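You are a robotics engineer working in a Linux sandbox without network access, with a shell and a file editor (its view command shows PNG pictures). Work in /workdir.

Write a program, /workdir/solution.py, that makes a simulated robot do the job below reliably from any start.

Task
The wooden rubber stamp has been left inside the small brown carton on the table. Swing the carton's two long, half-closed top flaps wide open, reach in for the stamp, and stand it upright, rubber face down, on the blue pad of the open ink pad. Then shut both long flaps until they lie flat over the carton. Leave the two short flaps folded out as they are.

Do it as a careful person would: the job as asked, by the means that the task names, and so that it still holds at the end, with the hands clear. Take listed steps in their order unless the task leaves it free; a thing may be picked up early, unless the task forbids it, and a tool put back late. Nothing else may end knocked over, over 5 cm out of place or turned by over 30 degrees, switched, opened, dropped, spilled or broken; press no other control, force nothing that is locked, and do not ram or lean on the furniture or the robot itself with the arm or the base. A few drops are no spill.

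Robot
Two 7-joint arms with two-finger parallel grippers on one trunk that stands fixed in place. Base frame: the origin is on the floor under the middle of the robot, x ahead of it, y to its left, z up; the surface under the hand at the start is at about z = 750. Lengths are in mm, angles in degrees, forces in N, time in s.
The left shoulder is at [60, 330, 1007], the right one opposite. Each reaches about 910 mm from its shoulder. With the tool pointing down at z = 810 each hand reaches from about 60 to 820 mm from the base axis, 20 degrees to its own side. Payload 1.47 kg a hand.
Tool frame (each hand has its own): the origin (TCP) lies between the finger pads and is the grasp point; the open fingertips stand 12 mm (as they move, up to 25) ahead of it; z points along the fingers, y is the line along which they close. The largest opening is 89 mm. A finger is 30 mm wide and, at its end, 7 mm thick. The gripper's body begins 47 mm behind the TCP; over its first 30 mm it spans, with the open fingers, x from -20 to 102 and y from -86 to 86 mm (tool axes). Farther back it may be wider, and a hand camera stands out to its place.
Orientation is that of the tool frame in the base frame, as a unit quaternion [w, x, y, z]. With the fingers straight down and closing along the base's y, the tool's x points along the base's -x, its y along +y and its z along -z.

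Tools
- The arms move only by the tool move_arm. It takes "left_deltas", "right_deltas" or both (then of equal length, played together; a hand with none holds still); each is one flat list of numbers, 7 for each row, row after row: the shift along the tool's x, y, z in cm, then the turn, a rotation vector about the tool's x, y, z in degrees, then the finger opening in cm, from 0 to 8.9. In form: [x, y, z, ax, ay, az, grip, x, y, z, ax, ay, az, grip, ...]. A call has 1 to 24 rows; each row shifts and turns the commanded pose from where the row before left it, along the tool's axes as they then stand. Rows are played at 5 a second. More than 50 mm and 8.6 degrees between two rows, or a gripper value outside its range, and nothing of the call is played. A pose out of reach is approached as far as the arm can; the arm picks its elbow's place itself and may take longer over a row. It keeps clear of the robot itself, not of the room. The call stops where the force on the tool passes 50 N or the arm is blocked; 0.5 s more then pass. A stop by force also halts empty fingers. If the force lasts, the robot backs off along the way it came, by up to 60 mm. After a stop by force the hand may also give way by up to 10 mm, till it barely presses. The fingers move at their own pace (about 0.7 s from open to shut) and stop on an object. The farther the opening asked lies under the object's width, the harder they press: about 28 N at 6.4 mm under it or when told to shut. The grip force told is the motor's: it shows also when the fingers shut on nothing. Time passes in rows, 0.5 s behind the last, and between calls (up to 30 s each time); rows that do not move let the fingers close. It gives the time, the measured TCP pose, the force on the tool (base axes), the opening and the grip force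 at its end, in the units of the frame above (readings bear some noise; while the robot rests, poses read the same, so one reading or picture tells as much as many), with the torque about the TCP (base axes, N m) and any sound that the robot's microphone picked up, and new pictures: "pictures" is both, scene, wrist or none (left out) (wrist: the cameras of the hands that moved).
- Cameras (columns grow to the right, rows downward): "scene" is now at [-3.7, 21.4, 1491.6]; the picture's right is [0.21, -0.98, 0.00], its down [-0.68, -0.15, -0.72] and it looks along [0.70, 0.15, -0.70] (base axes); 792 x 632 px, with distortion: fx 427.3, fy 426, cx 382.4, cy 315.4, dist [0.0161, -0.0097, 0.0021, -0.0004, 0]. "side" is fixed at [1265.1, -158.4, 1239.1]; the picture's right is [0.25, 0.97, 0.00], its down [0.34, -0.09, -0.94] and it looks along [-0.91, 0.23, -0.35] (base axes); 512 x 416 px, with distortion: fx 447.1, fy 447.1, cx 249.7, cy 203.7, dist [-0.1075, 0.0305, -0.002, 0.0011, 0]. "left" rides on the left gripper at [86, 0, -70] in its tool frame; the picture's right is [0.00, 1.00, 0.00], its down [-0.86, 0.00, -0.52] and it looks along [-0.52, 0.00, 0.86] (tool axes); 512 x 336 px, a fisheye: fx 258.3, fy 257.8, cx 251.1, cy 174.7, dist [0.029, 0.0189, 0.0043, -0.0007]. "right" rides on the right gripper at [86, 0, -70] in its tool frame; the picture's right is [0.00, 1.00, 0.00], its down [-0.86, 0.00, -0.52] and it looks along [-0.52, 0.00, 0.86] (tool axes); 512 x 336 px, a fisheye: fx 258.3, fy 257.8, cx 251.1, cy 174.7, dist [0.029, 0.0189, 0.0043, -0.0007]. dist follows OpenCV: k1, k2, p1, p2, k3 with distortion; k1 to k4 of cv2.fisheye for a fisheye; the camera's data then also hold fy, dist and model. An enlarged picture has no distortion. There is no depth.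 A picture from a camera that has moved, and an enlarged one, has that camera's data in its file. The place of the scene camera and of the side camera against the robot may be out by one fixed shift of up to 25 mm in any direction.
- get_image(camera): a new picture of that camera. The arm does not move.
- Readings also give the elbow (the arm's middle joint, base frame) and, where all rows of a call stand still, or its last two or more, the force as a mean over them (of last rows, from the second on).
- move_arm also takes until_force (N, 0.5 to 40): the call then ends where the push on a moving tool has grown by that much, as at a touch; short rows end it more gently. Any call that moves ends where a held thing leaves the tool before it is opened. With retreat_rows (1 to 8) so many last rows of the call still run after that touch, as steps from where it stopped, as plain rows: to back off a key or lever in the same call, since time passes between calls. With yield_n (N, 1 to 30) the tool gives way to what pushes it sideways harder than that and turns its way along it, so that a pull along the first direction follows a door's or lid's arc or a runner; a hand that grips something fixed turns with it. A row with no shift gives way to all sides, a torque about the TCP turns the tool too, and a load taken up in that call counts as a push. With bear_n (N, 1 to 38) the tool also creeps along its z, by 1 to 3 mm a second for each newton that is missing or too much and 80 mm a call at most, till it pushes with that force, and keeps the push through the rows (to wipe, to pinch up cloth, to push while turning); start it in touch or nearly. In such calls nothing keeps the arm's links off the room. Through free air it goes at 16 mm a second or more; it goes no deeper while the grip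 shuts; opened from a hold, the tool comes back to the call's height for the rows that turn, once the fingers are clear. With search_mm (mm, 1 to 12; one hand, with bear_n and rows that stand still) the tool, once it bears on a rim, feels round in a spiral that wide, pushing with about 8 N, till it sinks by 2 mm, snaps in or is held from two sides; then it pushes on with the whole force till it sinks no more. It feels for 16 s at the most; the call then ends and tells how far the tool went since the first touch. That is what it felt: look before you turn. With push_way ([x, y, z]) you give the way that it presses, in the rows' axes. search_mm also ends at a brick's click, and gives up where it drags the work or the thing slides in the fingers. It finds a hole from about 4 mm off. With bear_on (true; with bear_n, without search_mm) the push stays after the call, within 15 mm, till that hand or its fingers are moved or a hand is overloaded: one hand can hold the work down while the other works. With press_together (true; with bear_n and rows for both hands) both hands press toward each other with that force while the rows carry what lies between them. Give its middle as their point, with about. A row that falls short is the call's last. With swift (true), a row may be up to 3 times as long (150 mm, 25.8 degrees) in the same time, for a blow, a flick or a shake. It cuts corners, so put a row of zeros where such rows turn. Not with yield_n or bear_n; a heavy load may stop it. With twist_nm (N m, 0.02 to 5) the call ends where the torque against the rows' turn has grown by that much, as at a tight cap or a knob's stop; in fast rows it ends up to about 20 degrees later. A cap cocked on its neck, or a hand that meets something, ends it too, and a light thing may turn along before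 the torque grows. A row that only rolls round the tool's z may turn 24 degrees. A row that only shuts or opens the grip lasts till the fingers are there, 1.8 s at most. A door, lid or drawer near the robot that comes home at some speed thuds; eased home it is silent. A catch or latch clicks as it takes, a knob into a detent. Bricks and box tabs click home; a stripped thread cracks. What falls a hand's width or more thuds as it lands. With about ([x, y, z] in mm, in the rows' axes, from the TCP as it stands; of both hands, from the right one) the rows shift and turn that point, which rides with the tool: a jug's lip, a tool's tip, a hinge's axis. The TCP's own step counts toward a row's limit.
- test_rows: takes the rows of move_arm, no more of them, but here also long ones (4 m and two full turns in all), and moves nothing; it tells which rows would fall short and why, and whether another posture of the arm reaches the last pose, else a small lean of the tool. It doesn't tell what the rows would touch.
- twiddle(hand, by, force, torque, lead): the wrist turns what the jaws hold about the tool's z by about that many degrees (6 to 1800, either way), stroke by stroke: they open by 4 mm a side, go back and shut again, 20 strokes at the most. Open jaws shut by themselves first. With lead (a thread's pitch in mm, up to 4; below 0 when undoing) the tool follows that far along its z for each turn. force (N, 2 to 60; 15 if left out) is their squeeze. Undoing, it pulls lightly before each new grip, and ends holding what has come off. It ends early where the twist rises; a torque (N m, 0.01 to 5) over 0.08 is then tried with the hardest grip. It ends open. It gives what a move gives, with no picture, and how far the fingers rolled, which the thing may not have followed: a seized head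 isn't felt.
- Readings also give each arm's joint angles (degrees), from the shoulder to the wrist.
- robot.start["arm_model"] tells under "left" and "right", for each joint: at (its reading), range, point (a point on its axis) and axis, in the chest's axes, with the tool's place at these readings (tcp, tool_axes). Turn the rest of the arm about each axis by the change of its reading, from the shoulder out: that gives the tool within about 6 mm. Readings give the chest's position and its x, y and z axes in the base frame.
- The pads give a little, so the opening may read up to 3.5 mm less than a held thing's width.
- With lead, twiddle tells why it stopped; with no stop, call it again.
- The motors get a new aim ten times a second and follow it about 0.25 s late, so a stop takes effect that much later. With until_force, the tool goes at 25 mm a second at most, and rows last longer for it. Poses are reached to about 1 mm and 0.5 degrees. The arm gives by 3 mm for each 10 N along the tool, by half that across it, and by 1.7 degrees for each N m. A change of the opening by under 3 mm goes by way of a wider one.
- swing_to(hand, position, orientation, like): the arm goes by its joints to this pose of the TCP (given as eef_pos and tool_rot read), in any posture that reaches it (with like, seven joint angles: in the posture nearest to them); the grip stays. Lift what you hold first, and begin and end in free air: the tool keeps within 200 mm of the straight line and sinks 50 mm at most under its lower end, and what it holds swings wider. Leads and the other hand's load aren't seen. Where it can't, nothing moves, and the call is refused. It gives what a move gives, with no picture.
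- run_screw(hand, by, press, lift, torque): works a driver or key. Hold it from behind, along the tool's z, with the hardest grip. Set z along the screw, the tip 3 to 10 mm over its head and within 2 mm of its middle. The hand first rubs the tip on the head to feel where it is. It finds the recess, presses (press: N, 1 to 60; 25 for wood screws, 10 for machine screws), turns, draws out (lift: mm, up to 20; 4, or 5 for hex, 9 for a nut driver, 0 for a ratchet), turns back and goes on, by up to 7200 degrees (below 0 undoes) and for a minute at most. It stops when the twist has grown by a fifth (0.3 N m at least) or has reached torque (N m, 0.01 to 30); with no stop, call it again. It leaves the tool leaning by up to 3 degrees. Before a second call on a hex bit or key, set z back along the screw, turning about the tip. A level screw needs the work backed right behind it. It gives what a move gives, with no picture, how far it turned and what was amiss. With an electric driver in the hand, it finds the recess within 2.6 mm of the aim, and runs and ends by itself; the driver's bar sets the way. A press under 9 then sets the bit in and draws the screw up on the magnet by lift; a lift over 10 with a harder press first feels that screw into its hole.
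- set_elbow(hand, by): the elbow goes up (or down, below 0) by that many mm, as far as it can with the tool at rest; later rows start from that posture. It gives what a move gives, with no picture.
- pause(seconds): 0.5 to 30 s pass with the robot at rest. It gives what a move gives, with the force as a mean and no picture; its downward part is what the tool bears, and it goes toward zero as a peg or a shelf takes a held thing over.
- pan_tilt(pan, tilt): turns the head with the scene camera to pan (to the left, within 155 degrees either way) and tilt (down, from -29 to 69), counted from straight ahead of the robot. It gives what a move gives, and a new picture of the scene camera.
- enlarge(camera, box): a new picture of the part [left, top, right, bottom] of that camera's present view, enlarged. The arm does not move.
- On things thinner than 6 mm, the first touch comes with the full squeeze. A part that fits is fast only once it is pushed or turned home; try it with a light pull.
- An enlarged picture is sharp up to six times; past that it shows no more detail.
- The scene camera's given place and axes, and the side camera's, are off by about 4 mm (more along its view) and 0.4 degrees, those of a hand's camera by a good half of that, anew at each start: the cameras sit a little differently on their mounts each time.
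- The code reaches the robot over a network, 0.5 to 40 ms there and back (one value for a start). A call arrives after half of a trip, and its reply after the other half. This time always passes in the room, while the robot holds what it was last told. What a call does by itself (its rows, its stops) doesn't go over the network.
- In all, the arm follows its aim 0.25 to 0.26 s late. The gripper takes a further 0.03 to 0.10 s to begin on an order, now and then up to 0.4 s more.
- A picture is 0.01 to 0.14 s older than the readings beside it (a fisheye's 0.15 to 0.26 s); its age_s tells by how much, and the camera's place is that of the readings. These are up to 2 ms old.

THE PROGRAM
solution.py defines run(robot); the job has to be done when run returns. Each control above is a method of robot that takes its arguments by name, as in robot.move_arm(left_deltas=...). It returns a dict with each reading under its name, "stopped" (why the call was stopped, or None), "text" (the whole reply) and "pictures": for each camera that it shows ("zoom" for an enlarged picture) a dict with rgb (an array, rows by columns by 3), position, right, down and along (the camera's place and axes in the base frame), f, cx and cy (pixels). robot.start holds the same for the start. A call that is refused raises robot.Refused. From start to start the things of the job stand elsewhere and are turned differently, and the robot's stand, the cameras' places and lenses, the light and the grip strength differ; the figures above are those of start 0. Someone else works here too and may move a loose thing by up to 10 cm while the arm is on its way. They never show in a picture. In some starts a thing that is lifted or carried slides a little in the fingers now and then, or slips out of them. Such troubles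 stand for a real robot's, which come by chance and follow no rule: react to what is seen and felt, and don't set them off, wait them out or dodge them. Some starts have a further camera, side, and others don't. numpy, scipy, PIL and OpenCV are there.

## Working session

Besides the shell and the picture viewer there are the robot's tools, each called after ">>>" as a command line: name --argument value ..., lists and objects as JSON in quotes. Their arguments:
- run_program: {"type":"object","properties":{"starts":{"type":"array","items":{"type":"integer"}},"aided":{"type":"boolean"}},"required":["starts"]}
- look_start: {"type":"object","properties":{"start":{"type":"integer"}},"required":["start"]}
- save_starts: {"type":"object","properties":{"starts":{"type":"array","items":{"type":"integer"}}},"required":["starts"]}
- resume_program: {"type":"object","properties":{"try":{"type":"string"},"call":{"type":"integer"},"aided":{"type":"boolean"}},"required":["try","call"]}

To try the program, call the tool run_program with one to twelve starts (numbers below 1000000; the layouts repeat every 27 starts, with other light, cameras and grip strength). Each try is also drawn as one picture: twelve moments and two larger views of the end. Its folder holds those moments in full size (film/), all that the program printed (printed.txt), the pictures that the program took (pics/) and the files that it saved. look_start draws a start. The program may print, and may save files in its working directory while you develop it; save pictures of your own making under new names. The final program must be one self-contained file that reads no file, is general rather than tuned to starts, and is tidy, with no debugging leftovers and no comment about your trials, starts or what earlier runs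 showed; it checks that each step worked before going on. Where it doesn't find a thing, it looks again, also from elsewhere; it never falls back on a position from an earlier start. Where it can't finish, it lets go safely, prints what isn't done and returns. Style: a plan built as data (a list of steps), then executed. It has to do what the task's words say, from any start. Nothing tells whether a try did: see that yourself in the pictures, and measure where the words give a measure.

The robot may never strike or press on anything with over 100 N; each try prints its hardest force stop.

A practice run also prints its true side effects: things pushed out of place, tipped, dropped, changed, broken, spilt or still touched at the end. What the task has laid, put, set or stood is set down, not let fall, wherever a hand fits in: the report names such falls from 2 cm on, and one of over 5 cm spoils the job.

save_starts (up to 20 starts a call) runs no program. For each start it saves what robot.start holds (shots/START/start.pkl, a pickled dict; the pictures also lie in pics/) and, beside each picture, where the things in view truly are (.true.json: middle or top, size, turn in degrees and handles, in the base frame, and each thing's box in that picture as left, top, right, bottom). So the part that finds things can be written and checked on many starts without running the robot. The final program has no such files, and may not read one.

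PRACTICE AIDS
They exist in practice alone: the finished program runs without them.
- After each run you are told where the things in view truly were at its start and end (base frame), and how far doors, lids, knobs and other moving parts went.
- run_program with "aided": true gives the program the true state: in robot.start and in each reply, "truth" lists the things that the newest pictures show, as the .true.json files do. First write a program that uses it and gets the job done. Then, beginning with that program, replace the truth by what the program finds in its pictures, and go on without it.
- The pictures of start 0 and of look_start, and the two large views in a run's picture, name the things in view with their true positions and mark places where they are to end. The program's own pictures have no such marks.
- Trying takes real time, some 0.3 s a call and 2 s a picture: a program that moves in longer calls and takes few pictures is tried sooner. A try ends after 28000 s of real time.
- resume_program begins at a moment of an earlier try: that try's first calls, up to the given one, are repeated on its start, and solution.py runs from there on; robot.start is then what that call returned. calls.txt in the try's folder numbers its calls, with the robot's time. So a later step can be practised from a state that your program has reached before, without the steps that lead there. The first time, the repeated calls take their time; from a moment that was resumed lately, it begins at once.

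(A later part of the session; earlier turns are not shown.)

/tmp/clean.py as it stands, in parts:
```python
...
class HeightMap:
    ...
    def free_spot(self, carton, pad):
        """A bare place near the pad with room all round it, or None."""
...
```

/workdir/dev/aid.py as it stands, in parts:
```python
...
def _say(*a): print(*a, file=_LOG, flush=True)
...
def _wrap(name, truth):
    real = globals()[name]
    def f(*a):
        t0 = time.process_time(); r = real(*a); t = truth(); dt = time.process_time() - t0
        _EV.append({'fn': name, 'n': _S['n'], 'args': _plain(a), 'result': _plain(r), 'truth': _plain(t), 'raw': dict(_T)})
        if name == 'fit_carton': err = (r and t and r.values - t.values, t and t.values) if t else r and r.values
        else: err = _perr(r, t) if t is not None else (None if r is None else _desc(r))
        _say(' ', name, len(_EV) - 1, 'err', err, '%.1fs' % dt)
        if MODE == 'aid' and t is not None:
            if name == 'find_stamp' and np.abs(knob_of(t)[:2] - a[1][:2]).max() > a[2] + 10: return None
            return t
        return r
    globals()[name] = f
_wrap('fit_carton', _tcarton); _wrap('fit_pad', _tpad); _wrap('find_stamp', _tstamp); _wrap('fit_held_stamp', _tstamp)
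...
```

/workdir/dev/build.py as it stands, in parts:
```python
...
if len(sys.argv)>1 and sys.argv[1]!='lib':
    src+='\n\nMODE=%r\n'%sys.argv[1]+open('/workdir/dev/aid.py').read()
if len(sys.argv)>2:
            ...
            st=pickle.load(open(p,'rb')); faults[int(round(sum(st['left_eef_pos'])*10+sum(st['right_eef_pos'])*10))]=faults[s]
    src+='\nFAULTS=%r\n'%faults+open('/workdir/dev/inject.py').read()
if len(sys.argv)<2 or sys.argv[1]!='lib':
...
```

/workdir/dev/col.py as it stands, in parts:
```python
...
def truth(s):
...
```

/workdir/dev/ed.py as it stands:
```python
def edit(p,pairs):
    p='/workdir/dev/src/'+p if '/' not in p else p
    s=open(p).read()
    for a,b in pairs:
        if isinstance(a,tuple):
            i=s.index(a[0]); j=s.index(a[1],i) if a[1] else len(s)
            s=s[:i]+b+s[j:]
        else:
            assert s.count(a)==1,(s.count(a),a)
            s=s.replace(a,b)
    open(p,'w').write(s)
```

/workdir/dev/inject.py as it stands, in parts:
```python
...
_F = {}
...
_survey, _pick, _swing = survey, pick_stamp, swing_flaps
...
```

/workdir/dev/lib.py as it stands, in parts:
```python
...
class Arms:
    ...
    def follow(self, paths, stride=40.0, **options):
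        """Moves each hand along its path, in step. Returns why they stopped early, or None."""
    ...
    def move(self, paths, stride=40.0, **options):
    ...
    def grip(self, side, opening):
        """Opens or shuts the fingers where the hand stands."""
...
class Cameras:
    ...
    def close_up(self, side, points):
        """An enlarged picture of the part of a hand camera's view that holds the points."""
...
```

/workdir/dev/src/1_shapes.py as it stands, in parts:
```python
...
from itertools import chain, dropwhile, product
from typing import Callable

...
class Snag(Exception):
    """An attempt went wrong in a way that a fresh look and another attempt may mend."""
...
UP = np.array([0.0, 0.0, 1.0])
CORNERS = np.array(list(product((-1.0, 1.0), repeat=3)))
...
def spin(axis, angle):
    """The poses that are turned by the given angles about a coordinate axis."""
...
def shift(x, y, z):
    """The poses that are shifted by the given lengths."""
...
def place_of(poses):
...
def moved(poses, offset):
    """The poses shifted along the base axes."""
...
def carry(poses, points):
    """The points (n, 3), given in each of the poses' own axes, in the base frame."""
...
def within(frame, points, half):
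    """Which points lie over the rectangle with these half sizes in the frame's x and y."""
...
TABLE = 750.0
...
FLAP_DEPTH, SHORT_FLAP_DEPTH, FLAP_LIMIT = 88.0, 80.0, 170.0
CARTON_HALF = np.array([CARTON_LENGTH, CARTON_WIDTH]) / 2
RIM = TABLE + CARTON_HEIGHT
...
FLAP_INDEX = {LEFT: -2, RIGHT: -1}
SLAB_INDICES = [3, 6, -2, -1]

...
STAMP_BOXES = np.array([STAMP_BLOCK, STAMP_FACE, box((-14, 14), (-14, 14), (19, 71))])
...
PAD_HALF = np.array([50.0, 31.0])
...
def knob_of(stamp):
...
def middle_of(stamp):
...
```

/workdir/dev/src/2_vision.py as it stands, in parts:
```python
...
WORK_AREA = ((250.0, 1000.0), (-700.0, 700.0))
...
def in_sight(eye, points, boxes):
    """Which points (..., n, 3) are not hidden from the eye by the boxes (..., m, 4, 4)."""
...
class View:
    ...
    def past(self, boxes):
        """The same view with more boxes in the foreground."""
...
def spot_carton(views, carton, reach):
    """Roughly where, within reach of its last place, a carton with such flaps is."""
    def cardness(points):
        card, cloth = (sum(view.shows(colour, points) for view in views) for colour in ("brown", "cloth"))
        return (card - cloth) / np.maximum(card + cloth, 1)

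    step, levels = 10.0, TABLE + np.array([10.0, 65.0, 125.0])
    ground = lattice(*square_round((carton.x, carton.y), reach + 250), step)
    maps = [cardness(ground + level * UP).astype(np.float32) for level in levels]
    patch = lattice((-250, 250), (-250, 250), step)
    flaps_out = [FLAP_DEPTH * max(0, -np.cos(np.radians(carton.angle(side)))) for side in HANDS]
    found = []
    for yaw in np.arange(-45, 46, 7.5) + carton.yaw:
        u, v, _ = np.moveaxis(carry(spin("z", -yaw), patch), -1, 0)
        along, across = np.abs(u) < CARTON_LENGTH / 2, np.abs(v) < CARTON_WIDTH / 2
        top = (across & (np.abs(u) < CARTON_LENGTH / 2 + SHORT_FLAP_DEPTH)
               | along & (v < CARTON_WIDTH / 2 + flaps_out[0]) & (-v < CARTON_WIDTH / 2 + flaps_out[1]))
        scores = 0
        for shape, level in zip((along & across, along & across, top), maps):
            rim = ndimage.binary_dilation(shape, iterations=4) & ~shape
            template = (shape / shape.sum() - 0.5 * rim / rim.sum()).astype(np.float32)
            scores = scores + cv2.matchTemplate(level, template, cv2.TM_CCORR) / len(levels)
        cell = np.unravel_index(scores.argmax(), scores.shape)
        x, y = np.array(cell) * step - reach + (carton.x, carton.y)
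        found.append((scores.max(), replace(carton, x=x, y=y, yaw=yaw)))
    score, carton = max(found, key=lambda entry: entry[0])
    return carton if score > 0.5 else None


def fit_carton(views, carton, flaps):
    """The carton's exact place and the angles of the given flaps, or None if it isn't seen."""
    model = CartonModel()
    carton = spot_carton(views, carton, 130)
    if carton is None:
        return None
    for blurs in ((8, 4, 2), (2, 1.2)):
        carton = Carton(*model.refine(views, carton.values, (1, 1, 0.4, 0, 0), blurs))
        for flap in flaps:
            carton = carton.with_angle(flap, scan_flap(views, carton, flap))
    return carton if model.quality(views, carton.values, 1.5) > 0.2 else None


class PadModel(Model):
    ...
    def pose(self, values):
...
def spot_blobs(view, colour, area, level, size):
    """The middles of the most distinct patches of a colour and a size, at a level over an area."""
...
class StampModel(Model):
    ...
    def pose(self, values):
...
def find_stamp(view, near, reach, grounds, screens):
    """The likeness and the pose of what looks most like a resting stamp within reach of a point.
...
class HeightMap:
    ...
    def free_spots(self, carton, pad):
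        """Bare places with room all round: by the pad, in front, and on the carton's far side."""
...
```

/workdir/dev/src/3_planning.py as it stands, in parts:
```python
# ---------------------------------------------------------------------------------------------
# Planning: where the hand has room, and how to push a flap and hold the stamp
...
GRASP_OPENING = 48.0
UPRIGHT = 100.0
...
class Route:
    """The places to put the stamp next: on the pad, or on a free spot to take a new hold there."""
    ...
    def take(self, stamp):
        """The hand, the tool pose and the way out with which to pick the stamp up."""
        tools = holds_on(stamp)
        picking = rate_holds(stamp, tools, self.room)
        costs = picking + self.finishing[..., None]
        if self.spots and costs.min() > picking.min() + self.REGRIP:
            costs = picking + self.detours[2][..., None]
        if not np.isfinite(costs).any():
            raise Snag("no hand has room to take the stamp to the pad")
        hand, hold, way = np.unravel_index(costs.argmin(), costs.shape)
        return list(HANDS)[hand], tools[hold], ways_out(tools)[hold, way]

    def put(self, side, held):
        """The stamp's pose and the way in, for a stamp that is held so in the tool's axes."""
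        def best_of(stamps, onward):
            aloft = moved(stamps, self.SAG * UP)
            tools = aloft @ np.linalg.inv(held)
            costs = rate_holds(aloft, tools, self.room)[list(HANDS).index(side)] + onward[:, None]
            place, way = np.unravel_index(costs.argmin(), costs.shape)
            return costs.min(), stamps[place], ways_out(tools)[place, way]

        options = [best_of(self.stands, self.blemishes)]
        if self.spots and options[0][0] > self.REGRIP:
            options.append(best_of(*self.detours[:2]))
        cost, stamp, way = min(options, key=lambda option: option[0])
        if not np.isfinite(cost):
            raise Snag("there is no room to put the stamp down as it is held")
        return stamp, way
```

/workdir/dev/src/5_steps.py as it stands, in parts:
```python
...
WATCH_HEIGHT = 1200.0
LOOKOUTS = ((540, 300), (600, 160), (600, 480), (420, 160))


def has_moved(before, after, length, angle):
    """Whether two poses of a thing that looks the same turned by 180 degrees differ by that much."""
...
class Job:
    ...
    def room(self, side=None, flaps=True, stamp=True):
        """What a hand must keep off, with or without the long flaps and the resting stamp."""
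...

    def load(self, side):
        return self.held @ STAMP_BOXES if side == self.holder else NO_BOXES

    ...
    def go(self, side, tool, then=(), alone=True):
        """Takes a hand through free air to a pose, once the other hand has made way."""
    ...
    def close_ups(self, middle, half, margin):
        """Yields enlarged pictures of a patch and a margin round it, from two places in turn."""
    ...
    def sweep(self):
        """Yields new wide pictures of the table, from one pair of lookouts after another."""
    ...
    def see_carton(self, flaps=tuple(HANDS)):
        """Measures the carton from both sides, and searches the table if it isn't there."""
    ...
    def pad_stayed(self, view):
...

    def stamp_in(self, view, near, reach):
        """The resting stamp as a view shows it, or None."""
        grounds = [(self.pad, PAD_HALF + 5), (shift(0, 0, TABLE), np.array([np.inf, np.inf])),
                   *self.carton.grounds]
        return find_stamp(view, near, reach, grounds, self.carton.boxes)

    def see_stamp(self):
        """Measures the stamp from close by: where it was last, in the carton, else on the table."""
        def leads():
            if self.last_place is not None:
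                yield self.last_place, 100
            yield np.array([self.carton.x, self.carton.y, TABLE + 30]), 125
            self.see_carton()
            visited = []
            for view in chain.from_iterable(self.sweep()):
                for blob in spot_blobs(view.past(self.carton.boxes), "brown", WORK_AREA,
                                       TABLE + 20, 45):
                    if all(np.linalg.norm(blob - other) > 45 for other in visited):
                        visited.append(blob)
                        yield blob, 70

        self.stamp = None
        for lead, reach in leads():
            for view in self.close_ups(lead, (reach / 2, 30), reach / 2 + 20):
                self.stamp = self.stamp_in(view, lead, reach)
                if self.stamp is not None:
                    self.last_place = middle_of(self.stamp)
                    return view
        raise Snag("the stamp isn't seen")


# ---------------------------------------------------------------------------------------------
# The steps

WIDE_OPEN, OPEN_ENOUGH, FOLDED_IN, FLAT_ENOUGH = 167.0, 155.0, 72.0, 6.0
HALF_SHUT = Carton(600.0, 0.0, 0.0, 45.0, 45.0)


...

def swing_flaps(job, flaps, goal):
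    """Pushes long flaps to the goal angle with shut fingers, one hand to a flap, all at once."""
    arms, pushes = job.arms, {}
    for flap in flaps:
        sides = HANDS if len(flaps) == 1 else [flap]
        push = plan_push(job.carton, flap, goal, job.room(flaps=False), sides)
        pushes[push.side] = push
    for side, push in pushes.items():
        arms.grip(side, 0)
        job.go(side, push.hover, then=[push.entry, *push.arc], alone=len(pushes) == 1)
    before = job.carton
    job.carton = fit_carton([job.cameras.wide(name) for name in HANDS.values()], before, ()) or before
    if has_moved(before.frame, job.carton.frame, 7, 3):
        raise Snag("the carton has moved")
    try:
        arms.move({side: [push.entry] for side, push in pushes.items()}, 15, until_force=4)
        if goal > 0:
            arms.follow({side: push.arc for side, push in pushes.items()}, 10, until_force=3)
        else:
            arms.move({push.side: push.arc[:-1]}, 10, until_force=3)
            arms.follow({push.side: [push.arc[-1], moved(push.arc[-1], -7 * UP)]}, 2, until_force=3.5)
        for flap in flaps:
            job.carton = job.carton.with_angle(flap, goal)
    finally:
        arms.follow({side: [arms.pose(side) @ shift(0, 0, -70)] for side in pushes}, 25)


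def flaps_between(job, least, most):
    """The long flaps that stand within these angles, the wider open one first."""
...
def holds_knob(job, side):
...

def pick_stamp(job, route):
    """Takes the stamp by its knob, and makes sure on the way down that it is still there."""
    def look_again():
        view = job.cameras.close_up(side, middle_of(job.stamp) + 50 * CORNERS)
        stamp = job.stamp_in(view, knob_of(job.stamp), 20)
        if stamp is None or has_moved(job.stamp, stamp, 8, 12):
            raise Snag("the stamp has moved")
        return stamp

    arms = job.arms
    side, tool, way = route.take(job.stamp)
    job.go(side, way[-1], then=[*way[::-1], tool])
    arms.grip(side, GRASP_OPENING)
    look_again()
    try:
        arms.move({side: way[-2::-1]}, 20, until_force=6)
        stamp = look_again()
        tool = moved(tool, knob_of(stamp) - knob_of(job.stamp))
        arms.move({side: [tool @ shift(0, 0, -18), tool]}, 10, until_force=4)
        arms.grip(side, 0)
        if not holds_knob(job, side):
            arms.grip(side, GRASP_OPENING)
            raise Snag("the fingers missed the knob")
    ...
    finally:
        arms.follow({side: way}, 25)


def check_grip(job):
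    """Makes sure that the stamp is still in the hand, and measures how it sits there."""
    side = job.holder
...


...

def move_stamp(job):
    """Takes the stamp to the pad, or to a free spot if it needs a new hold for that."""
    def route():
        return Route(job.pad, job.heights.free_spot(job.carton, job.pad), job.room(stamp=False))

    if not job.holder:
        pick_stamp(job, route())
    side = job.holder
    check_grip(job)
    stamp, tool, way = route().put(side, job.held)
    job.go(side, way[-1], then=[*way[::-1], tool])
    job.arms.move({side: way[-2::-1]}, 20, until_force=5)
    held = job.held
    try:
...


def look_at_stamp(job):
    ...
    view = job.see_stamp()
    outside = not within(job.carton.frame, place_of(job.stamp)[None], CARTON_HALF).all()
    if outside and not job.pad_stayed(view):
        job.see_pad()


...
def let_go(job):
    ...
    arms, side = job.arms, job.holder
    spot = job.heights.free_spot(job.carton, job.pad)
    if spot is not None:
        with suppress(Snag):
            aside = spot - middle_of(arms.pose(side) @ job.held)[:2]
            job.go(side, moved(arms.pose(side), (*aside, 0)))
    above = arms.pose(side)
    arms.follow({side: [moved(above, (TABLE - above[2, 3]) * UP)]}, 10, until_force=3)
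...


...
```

```bash
cd /workdir/dev; python3 - <<'E'
from ed import edit
edit('3_planning.py',[('''        """The hand, the tool pose and the way out with which to pick the stamp up."""''','''        """The hand, the tool pose and the way out with which to pick the stamp up, or None."""'''),
('''            raise Snag("no hand has room to take the stamp to the pad")
''','''            return None
''')])
edit('5_steps.py',[
('''LOOKOUTS = ((540, 300), (600, 160), (600, 480), (420, 160))
''','''LOOKOUTS = ((540, 300), (600, 160), (600, 480), (420, 160))
LIKELY, CERTAIN = 0.2, 0.33
'''),
('''    def load(self, side):
''','''    def route(self):
        return Route(self.pad, self.heights.free_spots(self.carton, self.pad), self.room(stamp=False))

    def stamp_inside(self):
        return within(self.carton.frame, middle_of(self.stamp)[None], CARTON_HALF).all()

    def load(self, side):
'''),
(('    def stamp_in(self, view','# ------'),'''    def stamp_in(self, view, near, reach):
        """The likeness and the pose of the resting stamp as a view shows it."""
        grounds = [(self.pad, PAD_HALF + 5), (shift(0, 0, TABLE), np.array([np.inf, np.inf])),
                   *self.carton.grounds]
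        return find_stamp(view, near, reach, grounds, self.carton.boxes)

    def see_stamp(self):
        """Measures the stamp from close by: where it was, in or on the carton, else on the table."""
        def leads():
            if self.last_place is not None:
                yield self.last_place, 100
            for ground, _ in self.carton.grounds:
                yield place_of(ground) + 26 * UP, 125
            visited = []
            for view in chain.from_iterable(self.sweep()):
                for blob in spot_blobs(view.past(self.carton.boxes), "brown", WORK_AREA,
                                       TABLE + 20, 45):
                    if all(np.linalg.norm(blob - other) > 45 for other in visited):
                        visited.append(blob)
                        yield blob, 70

        self.stamp, best = None, (LIKELY, None, None)
        sightings = ((*self.stamp_in(view, lead, reach), view) for lead, reach in leads()
                     for view in self.close_ups(lead, (reach / 2, 30), reach / 2 + 20))
        for sighting in sightings:
            best = max(best, sighting, key=itemgetter(0))
            if best[0] > CERTAIN:
                break
        _, self.stamp, view = best
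        if self.stamp is None:
            self.see_carton()
            raise Snag("the stamp isn't seen")
        self.last_place = middle_of(self.stamp)
        return view


'''),
(('def pick_stamp(job, route):','def check_grip'),'''def make_room(job):
    """Swings the long flaps out of the way: wide open for a stamp inside, else up and in."""
    if job.stamp_inside():
        flaps, goal = flaps_between(job, 0, OPEN_ENOUGH)[:1], WIDE_OPEN
    else:
        flaps, goal = flaps_between(job, UPRIGHT, FLAP_LIMIT), FOLDED_IN
    if not flaps or knob_of(job.stamp)[2] > RIM:
        raise Snag("no hand has room to take the stamp to the pad")
    swing_flaps(job, flaps, goal)


def pick_stamp(job, side, tool, way):
    """Takes the stamp by its knob, and makes sure on the way down that it is still there."""
    def look_again():
        view = job.cameras.close_up(side, middle_of(job.stamp) + 50 * CORNERS)
        likeness, stamp = job.stamp_in(view, knob_of(job.stamp), 20)
        if likeness > LIKELY and not has_moved(job.stamp, stamp, 8, 15):
            return stamp
        if in_sight(view.eye, carry(job.stamp @ STAMP_BOXES[[0, 2]], 0.6 * CORNERS),
                    job.carton.boxes).all():
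            raise Snag("the stamp has moved")
        return job.stamp

    arms = job.arms
    job.go(side, way[-1], then=[*way[::-1], tool])
    arms.grip(side, GRASP_OPENING)
    look_again()
    try:
        arms.move({side: way[-2::-1]}, 20, until_force=6)
        stamp = look_again()
        approach = moved(np.array([way[0], tool]), knob_of(stamp) - knob_of(job.stamp))
        arms.move({side: approach}, 10, until_force=4)
        arms.grip(side, 0)
        if not holds_knob(job, side):
            arms.grip(side, GRASP_OPENING)
            raise Snag("the fingers missed the knob")
        job.holder, job.held, job.stamp = side, np.linalg.inv(arms.pose(side)) @ stamp, None
    finally:
        arms.follow({side: way}, 25)


'''),
(('def move_stamp(job):','    job.arms.move({side: way[-2::-1]}, 20, until_force=5)'),'''def move_stamp(job):
    """Takes the stamp to the pad, or to a free spot if it needs a new hold for that."""
    route = job.route()
    if not job.holder:
        grasp = route.take(job.stamp)
        if grasp is None:
            return make_room(job)
        pick_stamp(job, *grasp)
    side = job.holder
    check_grip(job)
    stamp, way = route.put(side, job.held)
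    job.go(side, way[-1], then=[*way[::-1], stamp @ np.linalg.inv(job.held)])
'''),
('''    outside = not within(job.carton.frame, place_of(job.stamp)[None], CARTON_HALF).all()
    if outside and not job.pad_stayed(view):
''','''    if not job.stamp_inside() and not job.pad_stayed(view):
'''),
('''    spot = job.heights.free_spot(job.carton, job.pad)
    if spot is not None:
        with suppress(Snag):
            aside = spot - middle_of(arms.pose(side) @ job.held)[:2]
            job.go(side, moved(arms.pose(side), (*aside, 0)))
''','''    for spot in job.heights.free_spots(job.carton, job.pad):
        with suppress(Snag):
            aside = spot - middle_of(arms.pose(side) @ job.held)[:2]
            job.go(side, moved(arms.pose(side), (*aside, 0)))
            break
''')])
edit('1_shapes.py',[('from typing import Callable','from operator import itemgetter\nfrom typing import Callable')])
import re
s=open('/workdir/dev/src/2_vision.py').read().replace('key=lambda entry: entry[0]','key=itemgetter(0)'); open('/workdir/dev/src/2_vision.py','w').write(s)
edit('3_planning.py',[('key=lambda option: option[0]','key=itemgetter(0)')])
edit('/workdir/dev/aid.py',[("""        t0 = time.process_time(); r = real(*a); t = truth(); dt = time.process_time() - t0
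""","""        t0 = time.process_time(); r = r0 = real(*a); t = truth(); dt = time.process_time() - t0
        q = ''
        if name == 'find_stamp': q, r = 'q%.2f r%d' % (r0[0], a[2]), r0[1]
"""),("""'err', err, '%.1fs' % dt)""","""'err', err, q, '%.1fs' % dt)"""),
(("        if MODE == 'aid' and t is not None:","    globals()[name] = f"),"        return r0\n")])
edit('/workdir/dev/inject.py',[(('def pick_stamp(job, route):','def swing_flaps'),'''def pick_stamp(job, side, tool, way):
    if _F.get('stamp'):
        d = _F.pop('stamp'); job.stamp = moved(job.stamp, d); tool = moved(tool, d); way = moved(way, d); job.last_place = middle_of(job.stamp); _say('INJECT stamp')
    if _F.get('pad'):
        dx, dy, a = _F.pop('pad'); job.pad = moved(job.pad, (dx, dy, 0)) @ spin('z', a); _say('INJECT pad')
    _pick(job, side, tool, way)
''')])
E
python3 build.py lib; grep -n "truth" aid.py | head; grep -n INJECT -B3 -A3 ../runs/016_start4/log.txt | cut -c1-200; grep FAULTS ../runs/016*/log.txt
```

```text
1583 lines
7:    for t in d.get('truth') or []:
64:    if r is None or t is None: return 'None' if r is None else 'no truth'
67:def _wrap(name, truth):
70:        t0 = time.process_time(); r = r0 = real(*a); t = truth(); dt = time.process_time() - t0
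73:        _EV.append({'fn': name, 'n': _S['n'], 'args': _plain(a), 'result': _plain(r), 'truth': _plain(t), 'raw': dict(_T)})
51-  71 113s move_ l [623 219 995] h6 t59 w30.4 F1.1 J [  12    0   -1  128 -110   16  119] e1302  knob[-1.8 -0.2  5.7] ax[ 51.  -2. -86.] tilt 29
52-  72 114s move_ l [623 219 995] h6 t59 w59.7 F0.9 J [  12    0   -1  128 -110   16  119] e1302  heard: thud
53-  73 116s move_ l [623 219 996] h6 t59 w0.0 F0.3 J [  12    0   -1  128 -110   16  119] e1302 
54:INJECT drop at [623 219 996] h6 t59
55->> stand the stamp on the ink pad: injected drop
56-  74 117s move_ l [623 219 996] h6 t59 w52.2 F0.8 J [  12    0   -1  128 -110   16  119] e1302 
57-  76 119s move_ l [581 219 956] h0 t31 w52.2 F0.3 J [ 16  -3  -4 134 -21  19  31] e1302 
../runs/016_start0/log.txt:FAULTS 0 28841 {'drop': [(0, 25)]}
../runs/016_start1/log.txt:FAULTS 1 29284 {'drop': [(0.35, 0)]}
../runs/016_start2/log.txt:FAULTS 2 29769 {'drop': [(0.75, -30)]}
../runs/016_start4/log.txt:FAULTS 4 28671 {'drop': [(1, 30)]}
../runs/016_start5/log.txt:FAULTS 5 29408 {'pad': (60, 70, 20), 'carton': (167, -50, 60, 10), 'stamp': (50, 20, 0)}
```

```bash
cd /workdir/dev; python3 - <<'E'
from ed import edit
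edit('1_shapes.py',[('SLAB_INDICES = [3, 6, -2, -1]','SLAB_INDICES = [-2, -1, 3, 6]')])
edit('5_steps.py',[(('        self.stamp, best = None, (LIKELY','        self.last_place = middle_of(self.stamp)\n        return view'),'''        self.stamp, found = None, []
        sightings = ((*self.stamp_in(view, lead, reach), view) for lead, reach in leads()
                     for view in self.close_ups(lead, (reach / 2, 30), reach / 2 + 20))
        for likeness, stamp, view in (sighting for sighting in sightings if sighting[0] > LIKELY):
            likeness += sum(other[0] for other in found if not has_moved(other[1], stamp, 8, 15))
            found.append((likeness, stamp, view))
            if likeness > CERTAIN:
                break
        if not found:
            self.see_carton()
            raise Snag("the stamp isn't seen")
        _, self.stamp, view = max(found, key=itemgetter(0))
''')])
E
cd ..; python3 dev/build.py log "{0:dict(drop=[(0,25)]),1:dict(drop=[(0.35,0)]),2:dict(drop=[(0.75,-30)]),3:dict(drop=[(0,-30)]),4:dict(drop=[(0.55,25)]),9:dict(drop=[(0.1,30)])}"; python3 -c "import ast;ast.parse(open('solution.py').read())"
```

```text
1718 lines
```

>>> run_program --starts '[0,1,2,3,4,9]' --aided true

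```text
start 0: the program ran to its end; ended at 633 s after 292 calls; force stops 0; side effects: none; picture: runs/017_start0/film.png
truly, at the start (base frame, mm): small carton front flap middle [650.0, -149.0, 911.0], turned to 42.0 degrees (shut 0.0, open 170.0); small carton back flap middle [650.0, -31.0, 911.0], turned to 42.0 degrees (shut 0.0, open 170.0); rubber stamp middle [650.0, -90.0, 790.0], turned -90.0 degrees; ink pad top [663.0, 356.0, 764.0], turned 11.0 degrees; small carton left flap middle [485.0, -90.0, 880.0], turned to 170.0 degrees (shut 0.0, open 170.0); wire nippers middle [420.0, 235.0, 754.0], turned -94.0 degrees; blue nipper grip middle [454.0, 230.0, 754.0], turned to 22.0 degrees (shut 22.0, open 0.0); top blue notebook cover middle [456.0, 463.0, 912.0], turned to -0.0 degrees (shut 0.0, open 178.0); notebook middle [453.0, 457.0, 903.0], turned -87.0 degrees; notebook middle [456.0, 461.0, 909.0], turned -86.0 degrees; notebook middle [448.0, 455.0, 896.0], turned -86.0 degrees; notebook middle [451.0, 450.0, 890.0], turned -86.0 degrees; notebook middle [451.0, 448.0, 883.0], turned -85.0 degrees; notebook middle [452.0, 445.0, 877.0], turned -85.0 degrees; notebook middle [453.0, 444.0, 870.0], turned -86.0 degrees; notebook middle [451.0, 440.0, 864.0], turned -86.0 degrees
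truly, at the end (base frame, mm): small carton front flap middle [650.0, -136.0, 882.0], turned to -0.0 degrees (shut 0.0, open 170.0); small carton back flap middle [650.0, -44.0, 882.0], turned to -0.0 degrees (shut 0.0, open 170.0); rubber stamp middle [663.0, 354.0, 800.0], turned -170.0 degrees; ink pad top [663.0, 356.0, 764.0], turned 11.0 degrees; top blue notebook cover middle [456.0, 463.0, 912.0], turned to -0.0 degrees (shut 0.0, open 178.0); notebook middle [456.0, 461.0, 909.0], turned -86.0 degrees; notebook middle [453.0, 457.0, 903.0], turned -87.0 degrees; notebook middle [448.0, 455.0, 896.0], turned -86.0 degrees; notebook middle [451.0, 450.0, 890.0], turned -86.0 degrees; notebook middle [451.0, 448.0, 883.0], turned -85.0 degrees; notebook middle [452.0, 445.0, 877.0], turned -85.0 degrees; notebook middle [724.0, 573.0, 948.0], turned -93.0 degrees; top purple notebook cover middle [724.0, 575.0, 951.0], turned to -0.0 degrees (shut 0.0, open 178.0); notebook middle [453.0, 444.0, 870.0], turned -86.0 degrees; notebook middle [725.0, 574.0, 935.0], turned -91.0 degrees; notebook middle [451.0, 440.0, 864.0], turned -86.0 degrees
truly, parts that move: small carton front flap turns from 0 (shut) to 170 (open) degrees: 42 at the start, -0 to 166.7 on the way, -0 at the end; small carton back flap turns from 0 (shut) to 170 (open) degrees: 42 at the start, -0 to 165.3 on the way, -0 at the end; small carton left flap turns from 0 (shut) to 170 (open) degrees: 170 at the start, 170 to 170 on the way, 170 at the end; blue nipper grip turns from 22 (shut) to 0 (open) degrees: 22 at the start, 22 to 22 on the way, 22 at the end; top blue notebook cover turns from 0 (shut) to 178 (open) degrees: -0 at the start, -0 to -0 on the way, -0 at the end; small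 carton right flap turns from 0 (shut) to 170 (open) degrees: 170 at the start, 170 to 170 on the way, 170 at the end; red nipper grip turns from 22 (shut) to 0 (open) degrees: 22 at the start, 22 to 22 on the way, 22 at the end; top pink notebook cover turns from 0 (shut) to 178 (open) degrees: -0 at the start, -0 to -0 on the way, -0 at the end
stand the stamp on the ink pad: injected drop
stand the stamp on the ink pad: the stamp has moved
stand the stamp on the ink pad: no hand has room to take the stamp to the pad
stand the stamp on the ink pad: no hand has room to take the stamp to the pad
stand the stamp on the ink pad: no hand has room to take the stamp to the pad
stand the stamp on the ink pad: no hand has room to take the stamp to the pad
stand the stamp on the ink pad: no hand has room to take the stamp to the pad
stand the stamp on the ink pad: the stamp has moved
stand the stamp on the ink pad: the stamp has moved
Done.

start 1: the program ran to its end; ended at 727 s after 279 calls; force stops 0; side effects: stamp tipped; picture: runs/017_start1/film.png
truly, at the start (base frame, mm): small carton front flap middle [600.0, -99.0, 911.0], turned to 42.0 degrees (shut 0.0, open 170.0); small carton back flap middle [600.0, 19.0, 911.0], turned to 42.0 degrees (shut 0.0, open 170.0); rubber stamp middle [600.0, -40.0, 790.0], turned -90.0 degrees; ink pad top [680.0, 250.0, 764.0], turned -118.0 degrees; small carton left flap middle [435.0, -40.0, 880.0], turned to 170.0 degrees (shut 0.0, open 170.0); wire nippers middle [370.0, 285.0, 754.0], turned -94.0 degrees; blue nipper grip middle [404.0, 280.0, 754.0], turned to 22.0 degrees (shut 22.0, open 0.0); small carton middle [600.0, -40.0, 815.0], turned 0.0 degrees; notebook middle [403.0,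 507.0, 903.0], turned -87.0 degrees; notebook middle [406.0, 511.0, 909.0], turned -86.0 degrees; top blue notebook cover middle [406.0, 513.0, 912.0], turned to -0.0 degrees (shut 0.0, open 178.0); notebook middle [401.0, 500.0, 890.0], turned -86.0 degrees; notebook middle [398.0, 505.0, 896.0], turned -86.0 degrees; notebook middle [401.0, 498.0, 883.0], turned -85.0 degrees; notebook middle [402.0, 495.0, 877.0], turned -85.0 degrees; notebook middle [403.0, 494.0, 870.0], turned -86.0 degrees
truly, at the end (base frame, mm): small carton front flap middle [600.0, -173.0, 888.0], turned to 167.0 degrees (shut 0.0, open 170.0); small carton back flap middle [600.0, 94.0, 889.0], turned to 165.9 degrees (shut 0.0, open 170.0); rubber stamp middle [563.0, -34.0, 770.0], turned -101.0 degrees; ink pad top [680.0, 250.0, 764.0], turned -118.0 degrees; small carton left flap middle [435.0, -40.0, 880.0], turned to 170.0 degrees (shut 0.0, open 170.0); small carton middle [600.0, -40.0, 815.0], turned 0.0 degrees; small carton right flap middle [765.0, -40.0, 880.0], turned to 170.0 degrees (shut 0.0, open 170.0); wire nippers middle [657.0, -305.0, 754.0], turned 180.0 degrees; red nipper grip middle [654.0, -339.0, 754.0], turned to 22.0 degrees (shut 22.0, open 0.0); top pink notebook cover middle [675.0, -439.0, 783.0], turned to -0.0 degrees (shut 0.0, open 178.0); notebook middle [665.0, -441.0, 780.0], turned -90.0 degrees; notebook middle [666.0, -443.0, 773.0], turned -89.0 degrees; notebook middle [666.0, -442.0, 766.0], turned -90.0 degrees; notebook middle [666.0, -441.0, 760.0], turned -90.0 degrees; notebook middle [666.0, -443.0, 753.0], turned -90.0 degrees; ink pad middle [712.0, 233.0, 758.0], turned -118.0 degrees
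truly, parts that move: small carton front flap turns from 0 (shut) to 170 (open) degrees: 42 at the start, 41.9 to 167 on the way, 167 at the end; small carton back flap turns from 0 (shut) to 170 (open) degrees: 42 at the start, 42 to 165.9 on the way, 165.9 at the end; small carton left flap turns from 0 (shut) to 170 (open) degrees: 170 at the start, 170 to 170 on the way, 170 at the end; blue nipper grip turns from 22 (shut) to 0 (open) degrees: 22 at the start, 22 to 22 on the way, 22 at the end; top blue notebook cover turns from 0 (shut) to 178 (open) degrees: -0 at the start, -0 to -0 on the way, -0 at the end; small carton right flap turns from 0 (shut) to 170 (open) degrees: 170 at the start, 170 to 170 on the way, 170 at the end; red nipper grip turns from 22 (shut) to 0 (open) degrees: 22 at the start, 22 to 22 on the way, 22 at the end; top pink notebook cover turns from 0 (shut) to 178 (open) degrees: -0 at the start, -0 to -0 on the way, -0 at the end
stand the stamp on the ink pad: the stamp has slipped out
stand the stamp on the ink pad: the stamp has moved
stand the stamp on the ink pad: the stamp has moved
stand the stamp on the ink pad: the stamp has moved
stand the stamp on the ink pad: the stamp has moved
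stand the stamp on the ink pad: the stamp has moved
stand the stamp on the ink pad: the stamp has moved
stand the stamp on the ink pad: the stamp has moved
stand the stamp on the ink pad: the stamp has moved
stand the stamp on the ink pad: the stamp has moved
stand the stamp on the ink pad: the stamp has moved
stand the stamp on the ink pad: the stamp has moved
stand the stamp on the ink pad: the stamp has moved
stand the stamp on the ink pad: the stamp has moved
Not done: stand the stamp on the ink pad; shut both long flaps; leave the stamp standing on the ink pad.

start 2: the program ran to its end; ended at 611 s after 320 calls; force stops 0; side effects: stamp tipped; picture: runs/017_start2/film.png
truly, at the start (base frame, mm): small carton front flap middle [600.0, -149.0, 911.0], turned to 42.0 degrees (shut 0.0, open 170.0); small carton back flap middle [600.0, -31.0, 911.0], turned to 42.0 degrees (shut 0.0, open 170.0); rubber stamp middle [600.0, -90.0, 790.0], turned -90.0 degrees; ink pad top [511.0, 247.0, 764.0], turned -117.0 degrees; small carton left flap middle [435.0, -90.0, 880.0], turned to 170.0 degrees (shut 0.0, open 170.0); wire nippers middle [370.0, 235.0, 754.0], turned -94.0 degrees; top blue notebook cover middle [406.0, 463.0, 912.0], turned to -0.0 degrees (shut 0.0, open 178.0); notebook middle [406.0, 461.0, 909.0], turned -86.0 degrees; notebook middle [403.0, 457.0, 903.0], turned -87.0 degrees; blue nipper grip middle [404.0, 230.0, 754.0], turned to 22.0 degrees (shut 22.0, open 0.0); notebook middle [398.0, 455.0, 896.0], turned -86.0 degrees; notebook middle [401.0, 450.0, 890.0], turned -86.0 degrees; notebook middle [401.0, 448.0, 883.0], turned -85.0 degrees; notebook middle [402.0, 445.0, 877.0], turned -85.0 degrees
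truly, at the end (base frame, mm): small carton front flap middle [600.0, -167.0, 922.0], turned to 69.7 degrees (shut 0.0, open 170.0); small carton back flap middle [600.0, -15.0, 921.0], turned to 68.0 degrees (shut 0.0, open 170.0); rubber stamp middle [319.0, -35.0, 765.0], turned 180.0 degrees; ink pad top [511.0, 248.0, 764.0], turned -117.0 degrees; top blue notebook cover middle [406.0, 463.0, 912.0], turned to -0.0 degrees (shut 0.0, open 178.0); notebook middle [406.0, 461.0, 909.0], turned -86.0 degrees; notebook middle [403.0, 457.0, 903.0], turned -87.0 degrees; notebook middle [401.0, 450.0, 890.0], turned -86.0 degrees; notebook middle [398.0, 455.0, 896.0], turned -86.0 degrees; notebook middle [401.0, 448.0, 883.0], turned -85.0 degrees; notebook middle [402.0, 445.0, 877.0], turned -85.0 degrees; notebook middle [403.0, 444.0, 870.0], turned -86.0 degrees; notebook middle [401.0, 440.0, 864.0], turned -86.0 degrees; notebook middle [403.0, 439.0, 857.0], turned -85.0 degrees; notebook middle [400.0, 434.0, 851.0], turned -85.0 degrees; notebook middle [401.0, 434.0, 844.0], turned -86.0 degrees
truly, parts that move: small carton front flap turns from 0 (shut) to 170 (open) degrees: 42 at the start, 42 to 166 on the way, 69.7 at the end; small carton back flap turns from 0 (shut) to 170 (open) degrees: 42 at the start, 41.9 to 165.4 on the way, 68 at the end; small carton left flap turns from 0 (shut) to 170 (open) degrees: 170 at the start, 170 to 170 on the way, 170 at the end; top blue notebook cover turns from 0 (shut) to 178 (open) degrees: -0 at the start, -0 to -0 on the way, -0 at the end; blue nipper grip turns from 22 (shut) to 0 (open) degrees: 22 at the start, 22 to 22 on the way, 22 at the end; small carton right flap turns from 0 (shut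) to 170 (open) degrees: 170 at the start, 170 to 170 on the way, 170 at the end; red nipper grip turns from 22 (shut) to 0 (open) degrees: 22 at the start, 22 to 22 on the way, 22 at the end; top pink notebook cover turns from 0 (shut) to 178 (open) degrees: -0 at the start, -0 to -0 on the way, -0 at the end
stand the stamp on the ink pad: injected drop
stand the stamp on the ink pad: the carton has moved
stand the stamp on the ink pad: the carton has moved
stand the stamp on the ink pad: the stamp has moved
stand the stamp on the ink pad: the stamp has moved
stand the stamp on the ink pad: the stamp has moved
stand the stamp on the ink pad: the stamp has moved
stand the stamp on the ink pad: the stamp has moved
stand the stamp on the ink pad: the stamp has moved
stand the stamp on the ink pad: the stamp has moved
stand the stamp on the ink pad: the stamp has moved
stand the stamp on the ink pad: the stamp has moved
Not done: stand the stamp on the ink pad; shut both long flaps; leave the stamp standing on the ink pad.

start 3: the program ran to its end; ended at 348 s after 196 calls; force stops 0; side effects: none; picture: runs/017_start3/film.png
truly, at the start (base frame, mm): small carton front flap middle [650.0, -99.0, 911.0], turned to 42.0 degrees (shut 0.0, open 170.0); small carton back flap middle [650.0, 19.0, 911.0], turned to 42.0 degrees (shut 0.0, open 170.0); rubber stamp middle [650.0, -40.0, 790.0], turned -90.0 degrees; ink pad top [736.0, 177.0, 764.0], turned 116.0 degrees; small carton left flap middle [485.0, -40.0, 880.0], turned to 170.0 degrees (shut 0.0, open 170.0); wire nippers middle [420.0, 285.0, 754.0], turned -94.0 degrees
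truly, at the end (base frame, mm): small carton front flap middle [649.0, -83.0, 882.0], turned to -0.0 degrees (shut 0.0, open 170.0); small carton back flap middle [649.0, 9.0, 882.0], turned to -0.0 degrees (shut 0.0, open 170.0); rubber stamp middle [735.0, 176.0, 800.0], turned -64.0 degrees; ink pad top [736.0, 176.0, 764.0], turned 116.0 degrees; small carton left flap middle [484.0, -37.0, 880.0], turned to 170.0 degrees (shut 0.0, open 170.0); ink pad middle [704.0, 161.0, 758.0], turned 116.0 degrees; small carton right flap middle [814.0, -37.0, 880.0], turned to 170.0 degrees (shut 0.0, open 170.0); small carton middle [649.0, -37.0, 815.0], turned 0.0 degrees; wire nippers middle [707.0, -305.0, 754.0], turned 180.0 degrees; duster middle [818.0, 403.0, 754.0]; blue nipper grip middle [454.0, 280.0, 754.0], turned to 22.0 degrees (shut 22.0, open 0.0); red nipper grip middle [704.0, -339.0, 754.0], turned to 22.0 degrees (shut 22.0, open 0.0); wire nippers middle [420.0, 285.0, 754.0], turned -94.0 degrees; notebook middle [456.0, 511.0, 909.0], turned -86.0 degrees; top blue notebook cover middle [456.0, 513.0, 912.0], turned to -0.0 degrees (shut 0.0, open 178.0); notebook middle [453.0, 507.0, 903.0], turned -87.0 degrees
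truly, parts that move: small carton front flap turns from 0 (shut) to 170 (open) degrees: 42 at the start, -0 to 165.5 on the way, -0 at the end; small carton back flap turns from 0 (shut) to 170 (open) degrees: 42 at the start, -0 to 166.2 on the way, -0 at the end; small carton left flap turns from 0 (shut) to 170 (open) degrees: 170 at the start, 170 to 170 on the way, 170 at the end; top blue notebook cover turns from 0 (shut) to 178 (open) degrees: -0 at the start, -0 to -0 on the way, -0 at the end; small carton right flap turns from 0 (shut) to 170 (open) degrees: 170 at the start, 170 to 170 on the way, 170 at the end; blue nipper grip turns from 22 (shut) to 0 (open) degrees: 22 at the start, 22 to 22 on the way, 22 at the end; red nipper grip turns from 22 (shut) to 0 (open) degrees: 22 at the start, 22 to 22 on the way, 22 at the end; top pink notebook cover turns from 0 (shut) to 178 (open) degrees: -0 at the start, -0 to -0 on the way, -0 at the end
stand the stamp on the ink pad: injected drop
Done.

start 4: the program ran to its end; ended at 1103 s after 477 calls; force stops 0; side effects: rubber stamp was let fall 4 cm into its place; picture: runs/017_start4/film.png
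truly, at the start (base frame, mm): small carton front flap middle [650.0, -149.0, 911.0], turned to 42.0 degrees (shut 0.0, open 170.0); small carton back flap middle [650.0, -31.0, 911.0], turned to 42.0 degrees (shut 0.0, open 170.0); rubber stamp middle [650.0, -90.0, 790.0], turned -90.0 degrees; ink pad top [623.0, 218.0, 764.0], turned -82.0 degrees; small carton left flap middle [485.0, -90.0, 880.0], turned to 170.0 degrees (shut 0.0, open 170.0); wire nippers middle [420.0, 235.0, 754.0], turned -94.0 degrees; blue nipper grip middle [454.0, 230.0, 754.0], turned to 22.0 degrees (shut 22.0, open 0.0); wire offcut middle [388.0, 295.0, 754.0], turned -80.0 degrees; notebook middle [453.0, 457.0, 903.0], turned -87.0 degrees; notebook middle [451.0, 450.0, 890.0], turned -86.0 degrees; notebook middle [448.0, 455.0, 896.0], turned -86.0 degrees; notebook middle [456.0, 461.0, 909.0], turned -86.0 degrees; top blue notebook cover middle [456.0, 463.0, 912.0], turned to -0.0 degrees (shut 0.0, open 178.0); notebook middle [451.0, 448.0, 883.0], turned -85.0 degrees; notebook middle [452.0, 445.0, 877.0], turned -85.0 degrees; notebook middle [453.0, 444.0, 870.0], turned -86.0 degrees
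truly, at the end (base frame, mm): small carton front flap middle [650.0, -223.0, 887.0], turned to 167.5 degrees (shut 0.0, open 170.0); small carton back flap middle [650.0, 44.0, 885.0], turned to 170.0 degrees (shut 0.0, open 170.0); rubber stamp middle [648.0, 76.0, 930.0], turned -85.0 degrees; ink pad top [623.0, 218.0, 764.0], turned -82.0 degrees; small carton left flap middle [485.0, -89.0, 880.0], turned to 170.0 degrees (shut 0.0, open 170.0); small carton middle [650.0, -89.0, 815.0], turned 0.0 degrees; wire nippers middle [707.0, -355.0, 754.0], turned 180.0 degrees; small carton right flap middle [815.0, -90.0, 880.0], turned to 170.0 degrees (shut 0.0, open 170.0); red nipper grip middle [704.0, -389.0, 754.0], turned to 22.0 degrees (shut 22.0, open 0.0); top pink notebook cover middle [725.0, -489.0, 783.0], turned to -0.0 degrees (shut 0.0, open 178.0); notebook middle [715.0, -491.0, 780.0], turned -90.0 degrees; notebook middle [716.0, -493.0, 773.0], turned -89.0 degrees; notebook middle [716.0, -492.0, 766.0], turned -90.0 degrees; notebook middle [716.0, -491.0, 760.0], turned -90.0 degrees; notebook middle [716.0, -493.0, 753.0], turned -90.0 degrees
truly, parts that move: small carton front flap turns from 0 (shut) to 170 (open) degrees: 42 at the start, 41.9 to 167.5 on the way, 167.5 at the end; small carton back flap turns from 0 (shut) to 170 (open) degrees: 42 at the start, 42 to 170 on the way, 170 at the end; small carton left flap turns from 0 (shut) to 170 (open) degrees: 170 at the start, 170 to 170 on the way, 170 at the end; blue nipper grip turns from 22 (shut) to 0 (open) degrees: 22 at the start, 22 to 22 on the way, 22 at the end; top blue notebook cover turns from 0 (shut) to 178 (open) degrees: -0 at the start, -0 to -0 on the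 way, -0 at the end; small carton right flap turns from 0 (shut) to 170 (open) degrees: 170 at the start, 170 to 170 on the way, 170 at the end; red nipper grip turns from 22 (shut) to 0 (open) degrees: 22 at the start, 22 to 22 on the way, 22 at the end; top pink notebook cover turns from 0 (shut) to 178 (open) degrees: -0 at the start, -0 to -0 on the way, -0 at the end
stand the stamp on the ink pad: injected drop
stand the stamp on the ink pad: the stamp has moved
stand the stamp on the ink pad: the stamp has moved
stand the stamp on the ink pad: the stamp has moved
stand the stamp on the ink pad: the stamp has moved
stand the stamp on the ink pad: there is no free way for the hand
stand the stamp on the ink pad: the stamp has moved
stand the stamp on the ink pad: the stamp has moved
stand the stamp on the ink pad: the stamp has moved
stand the stamp on the ink pad: the stamp has moved
stand the stamp on the ink pad: the stamp has moved
stand the stamp on the ink pad: the stamp has moved
stand the stamp on the ink pad: the stamp has moved
stand the stamp on the ink pad: the stamp has moved
Not done: stand the stamp on the ink pad; shut both long flaps; leave the stamp standing on the ink pad.

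start 9: the program ran to its end; ended at 263 s after 133 calls; force stops 0; side effects: stamp tipped; stamp was dropped, not set down; rubber stamp was let fall 19 cm into its place; picture: runs/017_start9/film.png
truly, at the start (base frame, mm): small carton front flap middle [600.0, -99.0, 911.0], turned to 42.0 degrees (shut 0.0, open 170.0); small carton back flap middle [600.0, 19.0, 911.0], turned to 42.0 degrees (shut 0.0, open 170.0); rubber stamp middle [600.0, -40.0, 790.0], turned -90.0 degrees; ink pad top [742.0, 135.0, 764.0], turned 62.0 degrees; small carton left flap middle [435.0, -40.0, 880.0], turned to 170.0 degrees (shut 0.0, open 170.0); small carton middle [600.0, -40.0, 815.0], turned 0.0 degrees; wire nippers middle [370.0, 285.0, 754.0], turned -94.0 degrees; blue nipper grip middle [404.0, 280.0, 754.0], turned to 22.0 degrees (shut 22.0, open 0.0); top blue notebook cover middle [406.0, 513.0, 912.0], turned to -0.0 degrees (shut 0.0, open 178.0); notebook middle [406.0, 511.0, 909.0], turned -86.0 degrees; notebook middle [403.0, 507.0, 903.0], turned -87.0 degrees; notebook middle [398.0, 505.0, 896.0], turned -86.0 degrees; notebook middle [401.0, 500.0, 890.0], turned -86.0 degrees; notebook middle [401.0, 498.0, 883.0], turned -85.0 degrees; notebook middle [402.0, 495.0, 877.0], turned -85.0 degrees; notebook middle [403.0, 494.0, 870.0], turned -86.0 degrees
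truly, at the end (base frame, mm): small carton front flap middle [600.0, -173.0, 889.0], turned to 165.9 degrees (shut 0.0, open 170.0); small carton back flap middle [600.0, 93.0, 889.0], turned to 165.9 degrees (shut 0.0, open 170.0); rubber stamp middle [533.0, -13.0, 770.0], turned -127.0 degrees; ink pad top [742.0, 135.0, 764.0], turned 62.0 degrees; small carton left flap middle [435.0, -40.0, 880.0], turned to 170.0 degrees (shut 0.0, open 170.0); small carton middle [600.0, -40.0, 815.0], turned 0.0 degrees; small carton right flap middle [765.0, -40.0, 880.0], turned to 170.0 degrees (shut 0.0, open 170.0); wire nippers middle [657.0, -305.0, 754.0], turned 180.0 degrees; red nipper grip middle [654.0, -339.0, 754.0], turned to 22.0 degrees (shut 22.0, open 0.0); top pink notebook cover middle [675.0, -439.0, 783.0], turned to -0.0 degrees (shut 0.0, open 178.0); notebook middle [665.0, -441.0, 780.0], turned -90.0 degrees; notebook middle [666.0, -443.0, 773.0], turned -89.0 degrees; notebook middle [666.0, -442.0, 766.0], turned -90.0 degrees; ink pad middle [710.0, 152.0, 758.0], turned 62.0 degrees; notebook middle [666.0, -441.0, 760.0], turned -90.0 degrees; notebook middle [666.0, -443.0, 753.0], turned -90.0 degrees
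truly, parts that move: small carton front flap turns from 0 (shut) to 170 (open) degrees: 42 at the start, 41.9 to 165.9 on the way, 165.9 at the end; small carton back flap turns from 0 (shut) to 170 (open) degrees: 42 at the start, 42 to 165.9 on the way, 165.9 at the end; small carton left flap turns from 0 (shut) to 170 (open) degrees: 170 at the start, 170 to 170 on the way, 170 at the end; blue nipper grip turns from 22 (shut) to 0 (open) degrees: 22 at the start, 22 to 22 on the way, 22 at the end; top blue notebook cover turns from 0 (shut) to 178 (open) degrees: -0 at the start, -0 to -0 on the way, -0 at the end; small carton right flap turns from 0 (shut) to 170 (open) degrees: 170 at the start, 170 to 170 on the way, 170 at the end; red nipper grip turns from 22 (shut) to 0 (open) degrees: 22 at the start, 22 to 22 on the way, 22 at the end; top pink notebook cover turns from 0 (shut) to 178 (open) degrees: -0 at the start, -0 to -0 on the way, -0 at the end
stand the stamp on the ink pad: the stamp has slipped out
stand the stamp on the ink pad: injected drop
stand the stamp on the ink pad: no hand has room to take the stamp to the pad
stand the stamp on the ink pad: no hand has room to take the stamp to the pad
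stand the stamp on the ink pad: no hand has room to take the stamp to the pad
stand the stamp on the ink pad: no hand has room to take the stamp to the pad
stand the stamp on the ink pad: no hand has room to take the stamp to the pad
stand the stamp on the ink pad: no hand has room to take the stamp to the pad
stand the stamp on the ink pad: no hand has room to take the stamp to the pad
stand the stamp on the ink pad: no hand has room to take the stamp to the pad
stand the stamp on the ink pad: no hand has room to take the stamp to the pad
stand the stamp on the ink pad: no hand has room to take the stamp to the pad
stand the stamp on the ink pad: no hand has room to take the stamp to the pad
stand the stamp on the ink pad: no hand has room to take the stamp to the pad
Not done: stand the stamp on the ink pad; shut both long flaps; leave the stamp standing on the ink pad.
```

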